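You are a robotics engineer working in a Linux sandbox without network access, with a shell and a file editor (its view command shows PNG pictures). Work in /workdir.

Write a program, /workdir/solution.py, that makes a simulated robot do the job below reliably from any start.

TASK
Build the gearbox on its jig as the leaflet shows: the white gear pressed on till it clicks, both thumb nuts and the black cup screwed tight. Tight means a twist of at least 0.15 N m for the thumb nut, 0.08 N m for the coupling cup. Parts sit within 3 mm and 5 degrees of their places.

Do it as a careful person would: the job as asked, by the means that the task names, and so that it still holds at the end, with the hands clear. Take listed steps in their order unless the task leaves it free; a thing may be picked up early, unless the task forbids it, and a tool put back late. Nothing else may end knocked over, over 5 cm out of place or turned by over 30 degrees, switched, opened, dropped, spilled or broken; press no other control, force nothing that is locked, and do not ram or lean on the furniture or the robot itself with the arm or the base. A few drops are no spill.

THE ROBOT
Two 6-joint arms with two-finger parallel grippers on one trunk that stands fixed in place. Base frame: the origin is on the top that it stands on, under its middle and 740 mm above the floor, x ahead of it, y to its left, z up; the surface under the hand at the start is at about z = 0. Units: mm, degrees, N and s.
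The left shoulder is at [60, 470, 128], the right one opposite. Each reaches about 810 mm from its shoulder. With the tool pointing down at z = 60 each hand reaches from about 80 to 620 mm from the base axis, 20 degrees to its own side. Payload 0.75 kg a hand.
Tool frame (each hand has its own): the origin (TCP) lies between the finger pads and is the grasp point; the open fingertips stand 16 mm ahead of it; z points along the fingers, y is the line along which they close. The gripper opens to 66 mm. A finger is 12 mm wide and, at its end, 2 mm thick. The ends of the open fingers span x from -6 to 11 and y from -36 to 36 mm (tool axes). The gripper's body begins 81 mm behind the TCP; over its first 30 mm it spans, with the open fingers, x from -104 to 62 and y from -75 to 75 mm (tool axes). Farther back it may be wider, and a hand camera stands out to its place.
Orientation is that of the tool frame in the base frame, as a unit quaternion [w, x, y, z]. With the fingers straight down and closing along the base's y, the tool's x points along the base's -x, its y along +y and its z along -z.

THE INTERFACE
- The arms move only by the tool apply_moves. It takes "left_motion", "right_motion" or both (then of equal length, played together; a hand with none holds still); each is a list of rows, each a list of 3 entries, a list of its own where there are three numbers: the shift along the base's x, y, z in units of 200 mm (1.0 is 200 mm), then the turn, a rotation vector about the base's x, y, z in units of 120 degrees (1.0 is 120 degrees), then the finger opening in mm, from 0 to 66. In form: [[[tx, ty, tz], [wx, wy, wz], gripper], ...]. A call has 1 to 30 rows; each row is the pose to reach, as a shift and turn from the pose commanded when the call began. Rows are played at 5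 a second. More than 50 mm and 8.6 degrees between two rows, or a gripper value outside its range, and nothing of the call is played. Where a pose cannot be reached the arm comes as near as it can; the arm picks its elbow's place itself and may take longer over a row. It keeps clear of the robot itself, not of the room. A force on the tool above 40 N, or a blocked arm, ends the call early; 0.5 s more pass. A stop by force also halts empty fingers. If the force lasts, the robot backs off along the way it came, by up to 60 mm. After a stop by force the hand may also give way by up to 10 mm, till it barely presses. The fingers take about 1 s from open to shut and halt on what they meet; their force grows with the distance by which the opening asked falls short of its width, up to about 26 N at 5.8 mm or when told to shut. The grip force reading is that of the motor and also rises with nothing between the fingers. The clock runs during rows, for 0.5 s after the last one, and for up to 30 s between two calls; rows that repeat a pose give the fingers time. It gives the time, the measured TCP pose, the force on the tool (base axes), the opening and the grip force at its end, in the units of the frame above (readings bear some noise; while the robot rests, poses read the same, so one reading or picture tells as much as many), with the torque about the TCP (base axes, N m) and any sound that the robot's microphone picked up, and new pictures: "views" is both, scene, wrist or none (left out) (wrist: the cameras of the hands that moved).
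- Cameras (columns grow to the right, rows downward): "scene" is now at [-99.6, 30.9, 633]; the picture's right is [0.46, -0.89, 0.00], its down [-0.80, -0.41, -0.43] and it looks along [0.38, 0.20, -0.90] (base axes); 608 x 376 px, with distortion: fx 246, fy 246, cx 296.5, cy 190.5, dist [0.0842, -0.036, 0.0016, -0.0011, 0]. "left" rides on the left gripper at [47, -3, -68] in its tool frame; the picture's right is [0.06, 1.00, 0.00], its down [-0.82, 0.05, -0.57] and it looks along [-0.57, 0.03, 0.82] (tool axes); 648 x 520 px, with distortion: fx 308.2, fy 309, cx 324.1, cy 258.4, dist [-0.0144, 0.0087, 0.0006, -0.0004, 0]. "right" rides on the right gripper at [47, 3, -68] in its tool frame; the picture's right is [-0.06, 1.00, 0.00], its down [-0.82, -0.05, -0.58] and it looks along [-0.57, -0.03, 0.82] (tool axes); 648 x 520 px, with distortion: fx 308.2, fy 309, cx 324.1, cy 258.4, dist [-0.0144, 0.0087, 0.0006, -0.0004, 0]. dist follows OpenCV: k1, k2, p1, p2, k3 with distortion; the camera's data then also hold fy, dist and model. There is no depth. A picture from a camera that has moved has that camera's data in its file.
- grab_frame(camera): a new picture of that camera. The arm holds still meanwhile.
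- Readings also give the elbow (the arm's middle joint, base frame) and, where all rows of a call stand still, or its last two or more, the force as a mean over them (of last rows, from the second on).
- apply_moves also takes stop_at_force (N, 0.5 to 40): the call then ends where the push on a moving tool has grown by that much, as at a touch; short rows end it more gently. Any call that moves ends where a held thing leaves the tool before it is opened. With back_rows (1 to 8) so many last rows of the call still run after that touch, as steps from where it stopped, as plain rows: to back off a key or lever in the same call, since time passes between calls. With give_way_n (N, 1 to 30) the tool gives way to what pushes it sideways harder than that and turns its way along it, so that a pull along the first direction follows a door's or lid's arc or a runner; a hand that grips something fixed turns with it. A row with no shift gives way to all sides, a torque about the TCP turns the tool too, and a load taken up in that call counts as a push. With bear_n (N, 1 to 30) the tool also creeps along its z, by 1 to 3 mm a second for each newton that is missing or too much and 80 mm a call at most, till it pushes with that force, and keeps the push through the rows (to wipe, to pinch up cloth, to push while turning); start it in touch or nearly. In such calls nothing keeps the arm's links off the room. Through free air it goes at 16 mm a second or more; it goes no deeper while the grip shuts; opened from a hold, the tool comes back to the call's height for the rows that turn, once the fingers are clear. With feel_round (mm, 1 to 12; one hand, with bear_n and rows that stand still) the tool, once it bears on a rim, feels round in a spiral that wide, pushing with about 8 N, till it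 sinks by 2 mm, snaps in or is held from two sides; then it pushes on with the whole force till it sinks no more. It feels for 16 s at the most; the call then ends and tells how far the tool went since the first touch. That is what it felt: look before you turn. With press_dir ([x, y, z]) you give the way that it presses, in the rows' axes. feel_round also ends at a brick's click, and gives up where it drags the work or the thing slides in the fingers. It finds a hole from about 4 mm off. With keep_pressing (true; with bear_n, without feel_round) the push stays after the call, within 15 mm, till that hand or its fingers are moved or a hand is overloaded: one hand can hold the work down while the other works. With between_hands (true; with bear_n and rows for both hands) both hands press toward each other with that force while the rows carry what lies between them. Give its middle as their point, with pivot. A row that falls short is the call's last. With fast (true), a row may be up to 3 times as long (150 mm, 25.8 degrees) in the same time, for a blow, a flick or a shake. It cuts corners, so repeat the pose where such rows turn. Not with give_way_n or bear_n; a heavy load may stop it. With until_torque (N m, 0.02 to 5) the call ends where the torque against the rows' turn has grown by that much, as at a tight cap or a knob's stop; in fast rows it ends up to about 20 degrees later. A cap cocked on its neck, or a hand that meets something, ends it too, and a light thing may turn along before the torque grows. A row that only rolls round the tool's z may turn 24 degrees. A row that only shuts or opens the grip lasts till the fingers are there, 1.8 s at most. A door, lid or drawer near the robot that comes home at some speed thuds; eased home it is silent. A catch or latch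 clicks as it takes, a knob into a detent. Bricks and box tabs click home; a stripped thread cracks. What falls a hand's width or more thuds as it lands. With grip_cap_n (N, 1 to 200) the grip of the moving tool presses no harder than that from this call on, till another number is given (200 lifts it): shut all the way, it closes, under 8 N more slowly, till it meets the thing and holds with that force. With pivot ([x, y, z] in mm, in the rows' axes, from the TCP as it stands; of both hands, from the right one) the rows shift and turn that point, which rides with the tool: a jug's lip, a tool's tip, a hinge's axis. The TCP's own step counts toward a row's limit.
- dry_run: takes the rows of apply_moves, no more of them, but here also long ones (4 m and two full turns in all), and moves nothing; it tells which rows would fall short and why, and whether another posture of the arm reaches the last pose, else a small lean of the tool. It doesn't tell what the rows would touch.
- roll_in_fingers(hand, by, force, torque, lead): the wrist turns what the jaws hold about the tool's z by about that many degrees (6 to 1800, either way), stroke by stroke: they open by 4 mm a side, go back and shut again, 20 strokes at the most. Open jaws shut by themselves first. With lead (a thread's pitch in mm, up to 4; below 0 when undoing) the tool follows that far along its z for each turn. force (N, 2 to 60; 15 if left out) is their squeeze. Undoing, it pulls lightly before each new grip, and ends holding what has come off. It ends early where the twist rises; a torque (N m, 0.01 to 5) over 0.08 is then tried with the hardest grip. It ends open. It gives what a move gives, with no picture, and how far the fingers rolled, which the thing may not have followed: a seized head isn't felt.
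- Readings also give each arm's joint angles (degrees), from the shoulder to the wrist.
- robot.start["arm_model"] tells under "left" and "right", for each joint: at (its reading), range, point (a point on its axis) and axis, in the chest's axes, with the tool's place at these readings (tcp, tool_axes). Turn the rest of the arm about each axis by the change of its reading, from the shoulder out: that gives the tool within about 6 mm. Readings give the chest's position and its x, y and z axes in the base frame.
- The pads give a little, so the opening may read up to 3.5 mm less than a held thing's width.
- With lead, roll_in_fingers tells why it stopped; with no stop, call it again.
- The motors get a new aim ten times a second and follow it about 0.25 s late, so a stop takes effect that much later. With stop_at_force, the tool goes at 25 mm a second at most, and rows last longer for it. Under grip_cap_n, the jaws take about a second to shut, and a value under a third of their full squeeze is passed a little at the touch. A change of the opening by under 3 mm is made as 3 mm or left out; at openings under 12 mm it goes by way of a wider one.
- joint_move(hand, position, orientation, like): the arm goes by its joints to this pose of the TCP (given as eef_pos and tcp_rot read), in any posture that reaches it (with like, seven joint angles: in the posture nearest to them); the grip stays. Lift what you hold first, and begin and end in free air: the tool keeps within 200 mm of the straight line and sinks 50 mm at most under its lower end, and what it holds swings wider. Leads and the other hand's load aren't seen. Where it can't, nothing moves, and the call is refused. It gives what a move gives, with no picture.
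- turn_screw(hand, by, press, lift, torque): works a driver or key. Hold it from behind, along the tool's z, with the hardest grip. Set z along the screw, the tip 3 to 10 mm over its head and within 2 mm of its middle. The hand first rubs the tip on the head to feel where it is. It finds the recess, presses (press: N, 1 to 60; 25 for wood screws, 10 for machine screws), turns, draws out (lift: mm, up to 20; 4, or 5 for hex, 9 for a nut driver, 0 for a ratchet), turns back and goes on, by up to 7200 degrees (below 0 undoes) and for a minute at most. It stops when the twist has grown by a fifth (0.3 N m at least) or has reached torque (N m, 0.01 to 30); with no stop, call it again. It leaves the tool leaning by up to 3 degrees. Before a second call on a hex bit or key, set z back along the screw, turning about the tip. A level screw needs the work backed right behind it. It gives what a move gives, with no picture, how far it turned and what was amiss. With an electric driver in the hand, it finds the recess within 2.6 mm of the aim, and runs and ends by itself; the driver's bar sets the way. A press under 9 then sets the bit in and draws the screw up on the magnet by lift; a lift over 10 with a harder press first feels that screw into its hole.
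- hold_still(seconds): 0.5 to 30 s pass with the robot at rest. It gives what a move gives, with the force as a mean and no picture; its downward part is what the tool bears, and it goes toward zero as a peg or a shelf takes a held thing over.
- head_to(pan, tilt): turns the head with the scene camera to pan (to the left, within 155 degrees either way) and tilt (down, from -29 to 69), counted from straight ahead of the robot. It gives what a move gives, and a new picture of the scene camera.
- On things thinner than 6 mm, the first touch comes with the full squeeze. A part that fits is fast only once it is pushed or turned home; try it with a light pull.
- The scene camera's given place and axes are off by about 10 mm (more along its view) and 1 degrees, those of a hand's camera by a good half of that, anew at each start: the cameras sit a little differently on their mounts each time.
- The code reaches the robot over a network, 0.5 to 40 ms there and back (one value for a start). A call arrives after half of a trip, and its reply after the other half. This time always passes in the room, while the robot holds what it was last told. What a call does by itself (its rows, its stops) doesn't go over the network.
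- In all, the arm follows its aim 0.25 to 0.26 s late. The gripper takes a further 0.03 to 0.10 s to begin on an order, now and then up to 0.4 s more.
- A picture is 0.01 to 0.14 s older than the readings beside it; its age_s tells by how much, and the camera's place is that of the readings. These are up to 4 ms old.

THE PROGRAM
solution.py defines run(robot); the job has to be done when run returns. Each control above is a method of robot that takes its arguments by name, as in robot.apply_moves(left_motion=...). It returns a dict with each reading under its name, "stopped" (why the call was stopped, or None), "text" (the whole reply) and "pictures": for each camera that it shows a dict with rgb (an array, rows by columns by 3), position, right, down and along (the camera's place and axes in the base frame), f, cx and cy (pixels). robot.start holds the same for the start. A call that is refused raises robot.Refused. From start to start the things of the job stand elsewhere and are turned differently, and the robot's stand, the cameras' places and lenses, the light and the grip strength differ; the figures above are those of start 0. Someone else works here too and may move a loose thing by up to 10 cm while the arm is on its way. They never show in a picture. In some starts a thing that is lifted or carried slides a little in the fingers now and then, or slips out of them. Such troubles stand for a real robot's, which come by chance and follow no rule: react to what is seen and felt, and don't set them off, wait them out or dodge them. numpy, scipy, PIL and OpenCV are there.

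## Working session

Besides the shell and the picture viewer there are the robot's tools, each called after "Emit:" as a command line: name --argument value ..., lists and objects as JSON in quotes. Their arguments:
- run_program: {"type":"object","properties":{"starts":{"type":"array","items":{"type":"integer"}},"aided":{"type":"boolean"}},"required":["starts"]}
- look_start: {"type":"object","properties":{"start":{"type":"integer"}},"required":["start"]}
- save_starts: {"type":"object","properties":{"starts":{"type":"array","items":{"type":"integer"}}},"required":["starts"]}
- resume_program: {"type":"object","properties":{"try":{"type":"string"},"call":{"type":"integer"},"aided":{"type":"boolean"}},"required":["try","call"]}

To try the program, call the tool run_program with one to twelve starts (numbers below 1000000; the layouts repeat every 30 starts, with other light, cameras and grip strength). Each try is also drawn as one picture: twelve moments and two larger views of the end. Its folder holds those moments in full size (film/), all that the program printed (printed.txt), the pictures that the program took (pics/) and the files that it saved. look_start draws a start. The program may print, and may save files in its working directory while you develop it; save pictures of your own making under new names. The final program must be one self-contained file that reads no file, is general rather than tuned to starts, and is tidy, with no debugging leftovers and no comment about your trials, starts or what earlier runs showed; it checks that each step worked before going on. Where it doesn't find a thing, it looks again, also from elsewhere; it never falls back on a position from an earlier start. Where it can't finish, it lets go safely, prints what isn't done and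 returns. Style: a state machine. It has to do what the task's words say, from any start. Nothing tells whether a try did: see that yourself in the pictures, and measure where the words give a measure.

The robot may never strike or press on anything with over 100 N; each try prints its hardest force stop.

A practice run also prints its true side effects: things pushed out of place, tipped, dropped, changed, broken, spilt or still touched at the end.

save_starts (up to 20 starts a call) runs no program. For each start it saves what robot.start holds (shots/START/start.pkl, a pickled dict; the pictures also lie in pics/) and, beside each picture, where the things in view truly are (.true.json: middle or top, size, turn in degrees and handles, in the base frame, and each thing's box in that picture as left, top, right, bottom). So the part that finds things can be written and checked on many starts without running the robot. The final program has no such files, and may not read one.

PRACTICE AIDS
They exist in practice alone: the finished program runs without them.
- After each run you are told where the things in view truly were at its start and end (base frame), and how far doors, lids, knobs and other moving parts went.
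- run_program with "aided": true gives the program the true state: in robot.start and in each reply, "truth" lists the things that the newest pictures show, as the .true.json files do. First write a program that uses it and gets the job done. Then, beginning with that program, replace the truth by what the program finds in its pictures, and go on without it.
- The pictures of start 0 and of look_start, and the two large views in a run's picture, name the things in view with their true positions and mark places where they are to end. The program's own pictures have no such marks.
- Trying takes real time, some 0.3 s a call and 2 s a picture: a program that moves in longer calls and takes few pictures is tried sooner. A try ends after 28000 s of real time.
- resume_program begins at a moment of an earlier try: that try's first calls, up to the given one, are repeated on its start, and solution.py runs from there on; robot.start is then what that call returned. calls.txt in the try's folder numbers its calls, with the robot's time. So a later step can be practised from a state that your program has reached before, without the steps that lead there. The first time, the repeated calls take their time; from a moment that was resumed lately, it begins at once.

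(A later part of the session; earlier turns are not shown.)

Emit:
run_program --starts '[2,4,5,8,9,11,12,13,15,16,21,28]' --aided true

```text
start 2: the program ran to its end; ended at 90 s after 54 calls; force stops 0; side effects: none; picture: runs/007_start2/film.png
truly, at the start (base frame, mm): sealed bearing middle [342.0, 295.0, 4.0], turned 127.0 degrees; sealed bearing middle [244.0, 134.0, 4.0], turned -89.0 degrees; sealed bearing middle [416.0, 200.0, 4.0], turned -146.0 degrees; sealed bearing middle [140.0, 335.0, 4.0], turned 132.0 degrees; input shaft middle [410.0, 345.0, 43.0], turned -90.0 degrees; geared output shaft middle [395.0, 35.0, 26.0], turned 112.0 degrees; bearing bridge middle [288.0, -193.0, 6.0], turned -31.0 degrees; gear spacer middle [418.0, 107.0, 4.0], turned 96.0 degrees; thumb nut middle [208.0, 73.0, 7.0], turned 100.0 degrees; thumb nut middle [488.0, 8.0, 7.0], turned 143.0 degrees; drive gear middle [347.0, -51.0, 5.0], turned 160.0 degrees; coupling cup middle [236.0, 177.0, 14.0], turned 173.0 degrees; left side pod middle [321.0, -325.0, 12.0], turned -90.0 degrees; red-ringed slick tyre middle [425.0, -330.0, 24.0], turned -90.0 degrees; gearbox leaflet middle [619.0, 120.0, 133.0], turned -90.0 degrees; front aerofoil middle [239.0, -365.0, 8.0], turned -90.0 degrees
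truly, at the end (base frame, mm): sealed bearing middle [342.0, 295.0, 4.0], turned 127.0 degrees; sealed bearing middle [416.0, 200.0, 4.0], turned -146.0 degrees; input shaft middle [410.0, 345.0, 43.0], turned -90.0 degrees; bearing bridge middle [288.0, -193.0, 6.0], turned -31.0 degrees; gear spacer middle [418.0, 107.0, 4.0], turned 96.0 degrees; engine cowl middle [335.0, -410.0, 18.0], turned -90.0 degrees; yellow-ringed slick tyre middle [425.0, -406.0, 24.0], turned -90.0 degrees; left side pod middle [321.0, -325.0, 12.0], turned -90.0 degrees; red-ringed slick tyre middle [425.0, -330.0, 24.0], turned -90.0 degrees; front aerofoil middle [239.0, -365.0, 8.0], turned -90.0 degrees; gearbox leaflet middle [619.0, 120.0, 133.0], turned -90.0 degrees; car leaflet middle [626.0, -570.0, 133.0], turned -90.0 degrees; box leaflet middle [594.0, 755.0, 133.0], turned -90.0 degrees
unreach (400, 30, 200)
True [1 1 1 1 1 1 1 1 1 0 0 0 0 0 1 0] 0.22 [336.19 118.66] -0.18 3.2

start 4: the program ran to its end; ended at 92 s after 56 calls; force stops 0; side effects: none; picture: runs/007_start4/film.png
truly, at the start (base frame, mm): sealed bearing middle [241.0, 106.0, 4.0], turned 170.0 degrees; sealed bearing middle [260.0, 342.0, 4.0], turned -130.0 degrees; sealed bearing middle [487.0, 361.0, 4.0], turned -84.0 degrees; sealed bearing middle [428.0, 199.0, 4.0], turned 6.0 degrees; input shaft middle [410.0, 445.0, 43.0], turned -90.0 degrees; geared output shaft middle [120.0, 256.0, 29.0], turned -123.0 degrees; bearing bridge middle [455.0, -80.0, 6.0], turned 168.0 degrees; gear spacer middle [471.0, 154.0, 4.0], turned -17.0 degrees; thumb nut middle [459.0, 252.0, 7.0], turned 104.0 degrees; thumb nut middle [396.0, 11.0, 7.0], turned -68.0 degrees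; drive gear middle [372.0, 80.0, 5.0], turned -52.0 degrees; coupling cup middle [295.0, -26.0, 14.0], turned 46.0 degrees; left side pod middle [321.0, -225.0, 12.0], turned -90.0 degrees; red-ringed slick tyre middle [425.0, -230.0, 24.0], turned -90.0 degrees; front aerofoil middle [239.0, -265.0, 8.0], turned -90.0 degrees; engine cowl middle [335.0, -310.0, 18.0], turned -90.0 degrees
truly, at the end (base frame, mm): sealed bearing middle [487.0, 361.0, 4.0], turned -84.0 degrees; input shaft middle [410.0, 445.0, 43.0], turned -90.0 degrees; bearing bridge middle [455.0, -80.0, 6.0], turned 168.0 degrees; thumb nut middle [459.0, 252.0, 7.0], turned 104.0 degrees; gearbox leaflet middle [619.0, 220.0, 133.0], turned -90.0 degrees; engine cowl middle [335.0, -310.0, 18.0], turned -90.0 degrees; yellow-ringed slick tyre middle [425.0, -306.0, 24.0], turned -90.0 degrees; car leaflet middle [626.0, -470.0, 133.0], turned -90.0 degrees; left side pod middle [321.0, -225.0, 12.0], turned -90.0 degrees; red-ringed slick tyre middle [425.0, -230.0, 24.0], turned -90.0 degrees; box leaflet middle [594.0, 855.0, 133.0], turned -90.0 degrees
unreach (400, 30, 200)
True [1 1 1 1 1 1 1 1 1 0 0 0 1 0 1 0] 0.3 [326.62 218.5 ] -0.29 3.6

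start 5: the program ran to its end; ended at 106 s after 64 calls; force stops 0; side effects: none; picture: runs/007_start5/film.png
truly, at the start (base frame, mm): sealed bearing middle [426.0, 210.0, 4.0], turned 134.0 degrees; sealed bearing middle [158.0, 325.0, 4.0], turned -57.0 degrees; sealed bearing middle [238.0, 66.0, 4.0], turned -15.0 degrees; sealed bearing middle [241.0, 332.0, 4.0], turned 179.0 degrees; input shaft middle [410.0, 445.0, 43.0], turned -90.0 degrees; geared output shaft middle [454.0, 324.0, 26.0], turned -177.0 degrees; bearing bridge middle [364.0, 61.0, 6.0], turned 165.0 degrees; gear spacer middle [353.0, 349.0, 4.0], turned -49.0 degrees; thumb nut middle [201.0, 213.0, 7.0], turned -168.0 degrees; thumb nut middle [139.0, 265.0, 7.0], turned -23.0 degrees; drive gear middle [133.0, 81.0, 5.0], turned 144.0 degrees; coupling cup middle [256.0, 23.0, 14.0], turned 97.0 degrees; yellow-ringed slick tyre middle [425.0, -306.0, 24.0], turned -90.0 degrees; car leaflet middle [626.0, -470.0, 133.0], turned -90.0 degrees; engine cowl middle [335.0, -310.0, 18.0], turned -90.0 degrees; red-ringed slick tyre middle [425.0, -230.0, 24.0], turned -90.0 degrees
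truly, at the end (base frame, mm): input shaft middle [410.0, 445.0, 43.0], turned -90.0 degrees; geared output shaft middle [454.0, 324.0, 26.0], turned -177.0 degrees; gear spacer middle [353.0, 349.0, 4.0], turned -49.0 degrees; gearbox leaflet middle [616.0, 288.0, 133.0], turned -91.0 degrees; engine cowl middle [335.0, -310.0, 18.0], turned -90.0 degrees; yellow-ringed slick tyre middle [425.0, -306.0, 24.0], turned -90.0 degrees; car leaflet middle [626.0, -470.0, 133.0], turned -90.0 degrees; left side pod middle [321.0, -225.0, 12.0], turned -90.0 degrees; red-ringed slick tyre middle [425.0, -230.0, 24.0], turned -90.0 degrees; box leaflet middle [594.0, 855.0, 133.0], turned -90.0 degrees
unreach (400, 30, 200)
True [1 1 1 1 1 1 1 1 1 0 0 0 0 0 1 0] 0.24 [338.78 222.73] 0.41 3.4

start 8: the program ran to its end; ended at 91 s after 60 calls; force stops 0; side effects: none; picture: runs/007_start8/film.png
truly, at the start (base frame, mm): sealed bearing middle [461.0, 497.0, 4.0], turned -35.0 degrees; sealed bearing middle [295.0, 376.0, 4.0], turned -166.0 degrees; sealed bearing middle [395.0, 81.0, 4.0], turned -27.0 degrees; sealed bearing middle [382.0, 527.0, 4.0], turned -28.0 degrees; input shaft middle [410.0, 445.0, 43.0], turned -90.0 degrees; geared output shaft middle [475.0, 517.0, 29.0], turned 173.0 degrees; bearing bridge middle [461.0, 160.0, 6.0], turned 85.0 degrees; gear spacer middle [257.0, 143.0, 4.0], turned -50.0 degrees; thumb nut middle [209.0, 113.0, 7.0], turned -164.0 degrees; thumb nut middle [288.0, -105.0, 7.0], turned -83.0 degrees; drive gear middle [291.0, 15.0, 5.0], turned -176.0 degrees; coupling cup middle [174.0, 214.0, 14.0], turned 12.0 degrees; yellow-ringed slick tyre middle [425.0, -306.0, 24.0], turned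 -90.0 degrees; car leaflet middle [626.0, -470.0, 133.0], turned -90.0 degrees; engine cowl middle [335.0, -310.0, 18.0], turned -90.0 degrees; red-ringed slick tyre middle [425.0, -230.0, 24.0], turned -90.0 degrees
truly, at the end (base frame, mm): sealed bearing middle [461.0, 497.0, 4.0], turned -35.0 degrees; sealed bearing middle [382.0, 527.0, 4.0], turned -28.0 degrees; input shaft middle [410.0, 445.0, 43.0], turned -90.0 degrees; geared output shaft middle [475.0, 517.0, 29.0], turned 173.0 degrees; engine cowl middle [335.0, -310.0, 18.0], turned -90.0 degrees; yellow-ringed slick tyre middle [425.0, -306.0, 24.0], turned -90.0 degrees; car leaflet middle [626.0, -470.0, 133.0], turned -90.0 degrees; left side pod middle [321.0, -225.0, 12.0], turned -90.0 degrees; red-ringed slick tyre middle [425.0, -230.0, 24.0], turned -90.0 degrees; gearbox leaflet middle [609.0, 222.0, 133.0], turned -88.0 degrees; box leaflet middle [594.0, 855.0, 133.0], turned -90.0 degrees
truly, parts that move: spares box right lid wing turns from 90 (shut) to 0 (open) degrees: 0 at the start, 0 to 0 on the way, 0 at the end; spares box right back ear turns from 90 (shut) to 0 (open) degrees: 0 at the start, 0 to 0 on the way, 0 at the end
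unreach (400, 30, 200)
True [1 1 1 1 1 1 1 1 1 0 0 0 0 0 1 0] 0.24 [332.78 222.52] 0.28 3.5

start 9: the program ran to its end; ended at 85 s after 54 calls; force stops 0; side effects: none; picture: runs/007_start9/film.png
truly, at the start (base frame, mm): sealed bearing middle [256.0, 160.0, 4.0], turned -155.0 degrees; sealed bearing middle [232.0, 225.0, 4.0], turned -109.0 degrees; sealed bearing middle [309.0, 382.0, 4.0], turned 167.0 degrees; sealed bearing middle [411.0, 67.0, 4.0], turned 46.0 degrees; input shaft middle [410.0, 395.0, 43.0], turned -90.0 degrees; geared output shaft middle [449.0, 239.0, 29.0], turned 82.0 degrees; bearing bridge middle [184.0, -175.0, 6.0], turned -88.0 degrees; gear spacer middle [181.0, 204.0, 4.0], turned -166.0 degrees; thumb nut middle [326.0, -123.0, 7.0], turned 154.0 degrees; thumb nut middle [162.0, 128.0, 7.0], turned -135.0 degrees; drive gear middle [431.0, -89.0, 5.0], turned 74.0 degrees; coupling cup middle [297.0, -193.0, 14.0], turned 73.0 degrees; left side pod middle [321.0, -275.0, 12.0], turned -90.0 degrees; red-ringed slick tyre middle [425.0, -280.0, 24.0], turned -90.0 degrees; gearbox leaflet middle [619.0, 170.0, 133.0], turned -90.0 degrees; front aerofoil middle [239.0, -315.0, 8.0], turned -90.0 degrees
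truly, at the end (base frame, mm): input shaft middle [410.0, 395.0, 43.0], turned -90.0 degrees; geared output shaft middle [449.0, 239.0, 29.0], turned 82.0 degrees; coupling cup middle [297.0, -193.0, 14.0], turned 73.0 degrees; engine cowl middle [336.0, -360.0, 18.0], turned -90.0 degrees; yellow-ringed slick tyre middle [425.0, -356.0, 24.0], turned -90.0 degrees; gearbox leaflet middle [619.0, 170.0, 133.0], turned -90.0 degrees; left side pod middle [321.0, -275.0, 12.0], turned -90.0 degrees; red-ringed slick tyre middle [425.0, -280.0, 24.0], turned -90.0 degrees; car leaflet middle [626.0, -520.0, 133.0], turned -90.0 degrees; box leaflet middle [593.0, 805.0, 133.0], turned -90.0 degrees
unreach (400, 30, 200)
True [1 1 1 1 1 1 1 1 1 0 0 0 0 0 0 0] 0.24 [325.33 164.45] -0.84 3.5

start 11: the program ran to its end; ended at 96 s after 59 calls; force stops 0; side effects: none; picture: runs/007_start11/film.png
truly, at the start (base frame, mm): sealed bearing middle [154.0, 96.0, 4.0], turned 161.0 degrees; sealed bearing middle [562.0, 493.0, 4.0], turned 40.0 degrees; sealed bearing middle [312.0, 366.0, 4.0], turned 95.0 degrees; sealed bearing middle [202.0, 376.0, 4.0], turned 148.0 degrees; input shaft middle [410.0, 445.0, 43.0], turned -90.0 degrees; geared output shaft middle [414.0, 81.0, 29.0], turned 113.0 degrees; bearing bridge middle [220.0, 256.0, 6.0], turned 86.0 degrees; gear spacer middle [283.0, 66.0, 4.0], turned -177.0 degrees; thumb nut middle [385.0, -62.0, 7.0], turned -14.0 degrees; thumb nut middle [416.0, 201.0, 7.0], turned -11.0 degrees; drive gear middle [427.0, 294.0, 5.0], turned 24.0 degrees; coupling cup middle [192.0, 49.0, 14.0], turned -166.0 degrees; yellow-ringed slick tyre middle [425.0, -306.0, 24.0], turned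 -90.0 degrees; car leaflet middle [626.0, -470.0, 133.0], turned -90.0 degrees; engine cowl middle [335.0, -310.0, 18.0], turned -90.0 degrees; red-ringed slick tyre middle [425.0, -230.0, 24.0], turned -90.0 degrees
truly, at the end (base frame, mm): sealed bearing middle [562.0, 493.0, 4.0], turned 40.0 degrees; input shaft middle [410.0, 445.0, 43.0], turned -90.0 degrees; drive gear middle [427.0, 294.0, 5.0], turned 24.0 degrees; gearbox leaflet middle [619.0, 220.0, 133.0], turned -90.0 degrees; engine cowl middle [335.0, -310.0, 18.0], turned -90.0 degrees; yellow-ringed slick tyre middle [425.0, -306.0, 24.0], turned -90.0 degrees; car leaflet middle [626.0, -470.0, 133.0], turned -90.0 degrees; left side pod middle [321.0, -225.0, 12.0], turned -90.0 degrees; red-ringed slick tyre middle [425.0, -230.0, 24.0], turned -90.0 degrees; box leaflet middle [594.0, 855.0, 133.0], turned -90.0 degrees
unreach (400, 30, 200)
True [1 1 1 1 1 1 1 1 1 0 0 0 0 0 0 0] 0.29 [333.32 205.72] -1.76 3.5

start 12: the program ran to its end; ended at 89 s after 58 calls; force stops 0; side effects: none; picture: runs/007_start12/film.png
truly, at the start (base frame, mm): sealed bearing middle [445.0, 234.0, 4.0], turned -159.0 degrees; sealed bearing middle [352.0, 516.0, 4.0], turned 41.0 degrees; sealed bearing middle [429.0, 122.0, 4.0], turned -115.0 degrees; sealed bearing middle [158.0, 182.0, 4.0], turned -110.0 degrees; input shaft middle [410.0, 445.0, 43.0], turned -90.0 degrees; geared output shaft middle [303.0, 389.0, 29.0], turned -134.0 degrees; bearing bridge middle [392.0, 17.0, 6.0], turned 147.0 degrees; gear spacer middle [495.0, 284.0, 4.0], turned -131.0 degrees; thumb nut middle [132.0, 47.0, 7.0], turned -1.0 degrees; thumb nut middle [223.0, 49.0,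 7.0], turned 133.0 degrees; drive gear middle [238.0, -103.0, 5.0], turned 178.0 degrees; coupling cup middle [289.0, 42.0, 14.0], turned -128.0 degrees; yellow-ringed slick tyre middle [425.0, -306.0, 24.0], turned -90.0 degrees; car leaflet middle [626.0, -470.0, 133.0], turned -90.0 degrees; engine cowl middle [335.0, -310.0, 18.0], turned -90.0 degrees; red-ringed slick tyre middle [425.0, -230.0, 24.0], turned -90.0 degrees
truly, at the end (base frame, mm): sealed bearing middle [352.0, 516.0, 4.0], turned 41.0 degrees; input shaft middle [410.0, 445.0, 43.0], turned -90.0 degrees; geared output shaft middle [303.0, 389.0, 29.0], turned -134.0 degrees; engine cowl middle [335.0, -310.0, 18.0], turned -90.0 degrees; yellow-ringed slick tyre middle [425.0, -306.0, 24.0], turned -90.0 degrees; car leaflet middle [626.0, -470.0, 133.0], turned -90.0 degrees; left side pod middle [321.0, -225.0, 12.0], turned -90.0 degrees; red-ringed slick tyre middle [425.0, -230.0, 24.0], turned -90.0 degrees; gearbox leaflet middle [619.0, 220.0, 133.0], turned -90.0 degrees; box leaflet middle [594.0, 855.0, 133.0], turned -90.0 degrees
truly, parts that move: spares box right lid wing turns from 90 (shut) to 0 (open) degrees: 0 at the start, 0 to 0 on the way, 0 at the end; spares box right back ear turns from 90 (shut) to 0 (open) degrees: 0 at the start, 0 to 0 on the way, 0 at the end
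unreach (400, 30, 200)
True [1 1 1 1 1 1 1 1 1 0 0 0 0 0 1 0] 0.25 [333.76 213.67] -0.92 3.4

start 13: the program ran to its end; ended at 88 s after 54 calls; force stops 0; side effects: none; picture: runs/007_start13/film.png
truly, at the start (base frame, mm): sealed bearing middle [270.0, 51.0, 4.0], turned 39.0 degrees; sealed bearing middle [221.0, 204.0, 4.0], turned 38.0 degrees; sealed bearing middle [417.0, -40.0, 4.0], turned -117.0 degrees; sealed bearing middle [421.0, 161.0, 4.0], turned 136.0 degrees; input shaft middle [410.0, 345.0, 43.0], turned -90.0 degrees; geared output shaft middle [170.0, 349.0, 29.0], turned -100.0 degrees; bearing bridge middle [402.0, -213.0, 6.0], turned 17.0 degrees; gear spacer middle [342.0, -92.0, 4.0], turned 71.0 degrees; thumb nut middle [120.0, 125.0, 7.0], turned 101.0 degrees; thumb nut middle [143.0, 35.0, 7.0], turned 24.0 degrees; drive gear middle [147.0, -54.0, 5.0], turned -24.0 degrees; coupling cup middle [111.0, -155.0, 14.0], turned -92.0 degrees; left side pod middle [321.0, -325.0, 12.0], turned -90.0 degrees; red-ringed slick tyre middle [425.0, -330.0, 24.0], turned -90.0 degrees; gearbox leaflet middle [620.0, 137.0, 133.0], turned -90.0 degrees; front aerofoil middle [239.0, -365.0, 8.0], turned -90.0 degrees
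truly, at the end (base frame, mm): geared output shaft middle [170.0, 349.0, 29.0], turned -100.0 degrees; bearing bridge middle [402.0, -213.0, 6.0], turned 17.0 degrees; shim tin middle [125.0, 577.0, 9.0], turned -82.0 degrees; engine cowl middle [335.0, -410.0, 18.0], turned -90.0 degrees; yellow-ringed slick tyre middle [425.0, -406.0, 24.0], turned -90.0 degrees; left side pod middle [321.0, -325.0, 12.0], turned -90.0 degrees; red-ringed slick tyre middle [425.0, -330.0, 24.0], turned -90.0 degrees; spares box right side middle [148.0, 657.0, 2.0], turned to 0.0 degrees (shut 90.0, open 0.0); spares box right back ear middle [241.0, 657.0, 2.0], turned to 0.0 degrees (shut 90.0, open 0.0); spares box right front ear middle [53.0, 657.0, 2.0], turned to -0.0 degrees (shut 90.0, open 0.0); car leaflet middle [626.0, -570.0, 133.0], turned -90.0 degrees; spares box right lid wing middle [332.0, 667.0, 2.0], turned to 0.0 degrees (shut 90.0, open 0.0); spares box middle [148.0, 755.0, 2.0], turned -90.0 degrees; spares box back wall middle [242.0, 755.0, 2.0], turned to -0.0 degrees (shut 90.0, open 0.0); spares box front wall middle [55.0, 755.0, 2.0], turned to -0.0 degrees (shut 90.0, open 0.0); spares box wall top middle [30.0, 755.0, 2.0], turned to -0.0 degrees (shut 90.0, open 0.0)
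truly, parts that move: spares box right side turns from 90 (shut) to 0 (open) degrees: 0 at the start, 0 to 0 on the way, 0 at the end; spares box right back ear turns from 90 (shut) to 0 (open) degrees: 0 at the start, 0 to 0 on the way, 0 at the end; spares box right front ear turns from 90 (shut) to 0 (open) degrees: -0 at the start, -0 to -0 on the way, -0 at the end; spares box right lid wing turns from 90 (shut) to 0 (open) degrees: 0 at the start, 0 to 0 on the way, 0 at the end; spares box back wall turns from 90 (shut) to 0 (open) degrees: -0 at the start, -0 to -0 on the way, -0 at the end; spares box front wall turns from 90 (shut) to 0 (open) degrees: -0 at the start, -0 to -0 on the way, -0 at the end; spares box wall top turns from 90 (shut) to 0 (open) degrees: -0 at the start, -0 to -0 on the way, -0 at the end
unreach (400, 30, 200)
True [1 1 1 1 1 1 1 1 1 0 0 0 0 0 1 0] 0.25 [345.51 128.22] 1.12 3.6

start 15: the program ran to its end; ended at 95 s after 59 calls; force stops 0; side effects: none; picture: runs/007_start15/film.png
truly, at the start (base frame, mm): sealed bearing middle [341.0, 486.0, 4.0], turned 118.0 degrees; sealed bearing middle [227.0, 137.0, 4.0], turned 15.0 degrees; sealed bearing middle [473.0, 307.0, 4.0], turned -20.0 degrees; sealed bearing middle [265.0, 237.0, 4.0], turned 108.0 degrees; input shaft middle [410.0, 445.0, 43.0], turned -90.0 degrees; geared output shaft middle [352.0, 366.0, 26.0], turned 35.0 degrees; bearing bridge middle [355.0, -74.0, 6.0], turned -126.0 degrees; thumb nut middle [127.0, 154.0, 7.0], turned -73.0 degrees; thumb nut middle [179.0, 289.0, 7.0], turned -159.0 degrees; drive gear middle [220.0, 39.0, 5.0], turned 162.0 degrees; coupling cup middle [366.0, 70.0, 14.0], turned 4.0 degrees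; yellow-ringed slick tyre middle [425.0, -306.0, 24.0], turned -90.0 degrees; car leaflet middle [626.0, -470.0, 133.0], turned -90.0 degrees; engine cowl middle [335.0, -310.0, 18.0], turned -90.0 degrees; red-ringed slick tyre middle [425.0, -230.0, 24.0], turned -90.0 degrees; left side pod middle [321.0, -225.0, 12.0], turned -90.0 degrees
truly, at the end (base frame, mm): sealed bearing middle [341.0, 486.0, 4.0], turned 118.0 degrees; input shaft middle [410.0, 445.0, 43.0], turned -90.0 degrees; geared output shaft middle [352.0, 366.0, 26.0], turned 35.0 degrees; engine cowl middle [335.0, -310.0, 18.0], turned -90.0 degrees; yellow-ringed slick tyre middle [425.0, -306.0, 24.0], turned -90.0 degrees; front aerofoil middle [239.0, -265.0, 8.0], turned -90.0 degrees; car leaflet middle [626.0, -470.0, 133.0], turned -90.0 degrees; left side pod middle [321.0, -225.0, 12.0], turned -90.0 degrees; red-ringed slick tyre middle [425.0, -230.0, 24.0], turned -90.0 degrees; gearbox leaflet middle [619.0, 220.0, 133.0], turned -90.0 degrees; box leaflet middle [594.0, 855.0, 133.0], turned -90.0 degrees
truly, parts that move: spares box right lid wing turns from 90 (shut) to 0 (open) degrees: 0 at the start, 0 to 0 on the way, 0 at the end; spares box right back ear turns from 90 (shut) to 0 (open) degrees: 0 at the start, 0 to 0 on the way, 0 at the end
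unreach (400, 30, 200)
True [1 1 1 1 1 1 1 1 1 0 0 0 0 0 1 0] 0.23 [324.28 217.58] -0.5 3.5

start 16: the program ran to its end; ended at 88 s after 56 calls; force stops 0; side effects: none; picture: runs/007_start16/film.png
truly, at the start (base frame, mm): sealed bearing middle [480.0, 441.0, 4.0], turned 57.0 degrees; sealed bearing middle [48.0, 302.0, 4.0], turned 72.0 degrees; sealed bearing middle [422.0, 313.0, 4.0], turned 59.0 degrees; sealed bearing middle [178.0, 197.0, 4.0], turned -10.0 degrees; input shaft middle [410.0, 445.0, 43.0], turned -90.0 degrees; geared output shaft middle [257.0, 277.0, 29.0], turned -86.0 degrees; bearing bridge middle [432.0, -107.0, 6.0], turned 87.0 degrees; gear spacer middle [163.0, -17.0, 4.0], turned -74.0 degrees; thumb nut middle [431.0, 42.0, 7.0], turned -148.0 degrees; thumb nut middle [235.0, 178.0, 7.0], turned 6.0 degrees; drive gear middle [220.0, 43.0, 5.0], turned -85.0 degrees; coupling cup middle [499.0, -88.0, 14.0], turned 106.0 degrees; yellow-ringed slick tyre middle [425.0, -306.0, 24.0], turned -90.0 degrees; car leaflet middle [626.0, -470.0, 133.0], turned -90.0 degrees; engine cowl middle [335.0, -310.0, 18.0], turned -90.0 degrees; red-ringed slick tyre middle [425.0, -230.0, 24.0], turned -90.0 degrees
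truly, at the end (base frame, mm): sealed bearing middle [480.0, 441.0, 4.0], turned 57.0 degrees; sealed bearing middle [422.0, 313.0, 4.0], turned 59.0 degrees; input shaft middle [410.0, 445.0, 43.0], turned -90.0 degrees; bearing bridge middle [432.0, -107.0, 6.0], turned 87.0 degrees; engine cowl middle [335.0, -310.0, 18.0], turned -90.0 degrees; gearbox leaflet middle [594.0, 192.0, 133.0], turned -86.0 degrees; yellow-ringed slick tyre middle [425.0, -306.0, 24.0], turned -90.0 degrees; car leaflet middle [626.0, -470.0, 133.0], turned -90.0 degrees; left side pod middle [321.0, -225.0, 12.0], turned -90.0 degrees; red-ringed slick tyre middle [425.0, -230.0, 24.0], turned -90.0 degrees; box leaflet middle [594.0, 855.0, 133.0], turned -90.0 degrees
unreach (400, 30, 200)
True [1 1 1 1 1 1 1 1 1 0 0 0 0 0 1 0] 0.31 [336.46 213.47] -0.91 3.4

start 21: the program ran to its end; ended at 92 s after 56 calls; force stops 0; side effects: none; picture: runs/007_start21/film.png
truly, at the start (base frame, mm): sealed bearing middle [173.0, 102.0, 4.0], turned -69.0 degrees; sealed bearing middle [301.0, 311.0, 4.0], turned 172.0 degrees; sealed bearing middle [281.0, 372.0, 4.0], turned 24.0 degrees; sealed bearing middle [291.0, 32.0, 4.0], turned 145.0 degrees; input shaft middle [410.0, 395.0, 43.0], turned -90.0 degrees; geared output shaft middle [72.0, 333.0, 29.0], turned -147.0 degrees; bearing bridge middle [445.0, 3.0, 6.0], turned 56.0 degrees; gear spacer middle [250.0, -156.0, 4.0], turned 72.0 degrees; thumb nut middle [433.0, 183.0, 7.0], turned -85.0 degrees; thumb nut middle [211.0, 187.0, 7.0], turned -51.0 degrees; drive gear middle [271.0, -48.0, 5.0], turned 167.0 degrees; coupling cup middle [233.0, 293.0, 14.0], turned -173.0 degrees;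 left side pod middle [321.0, -275.0, 12.0], turned -90.0 degrees; red-ringed slick tyre middle [425.0, -280.0, 24.0], turned -90.0 degrees; gearbox leaflet middle [619.0, 155.0, 133.0], turned -89.0 degrees; front aerofoil middle [239.0, -315.0, 8.0], turned -90.0 degrees
truly, at the end (base frame, mm): input shaft middle [410.0, 395.0, 43.0], turned -90.0 degrees; thumb nut middle [433.0, 183.0, 7.0], turned -85.0 degrees; engine cowl middle [336.0, -360.0, 18.0], turned -90.0 degrees; yellow-ringed slick tyre middle [425.0, -356.0, 24.0], turned -90.0 degrees; gearbox leaflet middle [619.0, 155.0, 133.0], turned -89.0 degrees; front aerofoil middle [239.0, -315.0, 8.0], turned -90.0 degrees; left side pod middle [321.0, -275.0, 12.0], turned -90.0 degrees; red-ringed slick tyre middle [425.0, -280.0, 24.0], turned -90.0 degrees; car leaflet middle [626.0, -520.0, 133.0], turned -90.0 degrees; box leaflet middle [593.0, 805.0, 133.0], turned -90.0 degrees
unreach (400, 30, 200)
True [1 1 1 1 1 1 1 1 1 0 0 0 0 0 1 0] 0.23 [329.74 163.29] -0.94 3.9

start 28: the program ran to its end; ended at 110 s after 65 calls; force stops 0; side effects: none; picture: runs/007_start28/film.png
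truly, at the start (base frame, mm): sealed bearing middle [282.0, 471.0, 4.0], turned 166.0 degrees; sealed bearing middle [223.0, 405.0, 4.0], turned 41.0 degrees; sealed bearing middle [322.0, 534.0, 4.0], turned 144.0 degrees; sealed bearing middle [365.0, 78.0, 4.0], turned 102.0 degrees; input shaft middle [410.0, 445.0, 43.0], turned -90.0 degrees; geared output shaft middle [347.0, 368.0, 26.0], turned -18.0 degrees; bearing bridge middle [170.0, 66.0, 6.0], turned 23.0 degrees; gear spacer middle [238.0, 242.0, 4.0], turned 155.0 degrees; thumb nut middle [434.0, 209.0, 7.0], turned -90.0 degrees; thumb nut middle [230.0, -36.0, 7.0], turned 101.0 degrees; drive gear middle [258.0, 181.0, 5.0], turned -154.0 degrees; coupling cup middle [297.0, 58.0, 14.0], turned -109.0 degrees; yellow-ringed slick tyre middle [425.0, -306.0, 24.0], turned -90.0 degrees; car leaflet middle [626.0, -470.0, 133.0], turned -90.0 degrees; engine cowl middle [335.0, -310.0, 18.0], turned -90.0 degrees; red-ringed slick tyre middle [425.0, -230.0, 24.0], turned -90.0 degrees
truly, at the end (base frame, mm): sealed bearing middle [282.0, 471.0, 4.0], turned 166.0 degrees; sealed bearing middle [322.0, 534.0, 4.0], turned 144.0 degrees; input shaft middle [410.0, 445.0, 43.0], turned -90.0 degrees; spares box right lid wing middle [332.0, 767.0, 2.0], turned to 0.0 degrees (shut 90.0, open 0.0); engine cowl middle [335.0, -310.0, 18.0], turned -90.0 degrees; yellow-ringed slick tyre middle [425.0, -306.0, 24.0], turned -90.0 degrees; car leaflet middle [626.0, -470.0, 133.0], turned -90.0 degrees; left side pod middle [321.0, -225.0, 12.0], turned -90.0 degrees; red-ringed slick tyre middle [425.0, -230.0, 24.0], turned -90.0 degrees; box leaflet middle [594.0, 855.0, 133.0], turned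 -90.0 degrees; gearbox leaflet middle [616.0, 217.0, 133.0], turned -90.0 degrees
truly, parts that move: spares box right back ear turns from 90 (shut) to 0 (open) degrees: 0 at the start, 0 to 0 on the way, 0 at the end; spares box right lid wing turns from 90 (shut) to 0 (open) degrees: 0 at the start, 0 to 0 on the way, 0 at the end
unreach (400, 30, 200)
True [1 1 1 1 1 1 1 1 1 0 0 0 0 0 1 0] 0.2 [338.01 217.32] -0.35 3.3
```

```bash
cd /workdir && ls . src dev runs && wc -l src/* dev/*.py
```

```text
.:
dev
pics
runs
shots
solution.py
src
start0
v

dev:
ba2.pkl
ba2.py
base0.py
build.py
dbg.py
exp_survey.py
fing.py
geo.py
kin1.py
kin2.py
lib.py
mont.py

runs:
002_start1
004_start0
005_start0
005_start10
005_start3
005_start7
006_start0
007_start11
007_start12
007_start13
007_start15
007_start16
007_start2
007_start21
007_start28
007_start4
007_start5
007_start8
007_start9

src:
10_geometry.py
20_vision.py
30_jig.py
40_arm.py
  111 src/10_geometry.py
  249 src/20_vision.py
   55 src/30_jig.py
  201 src/40_arm.py
  101 dev/ba2.py
   21 dev/base0.py
   11 dev/build.py
    8 dev/dbg.py
   36 dev/exp_survey.py
   38 dev/fing.py
   52 dev/geo.py
   24 dev/kin1.py
   18 dev/kin2.py
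  631 dev/lib.py
   20 dev/mont.py
 1576 total
```

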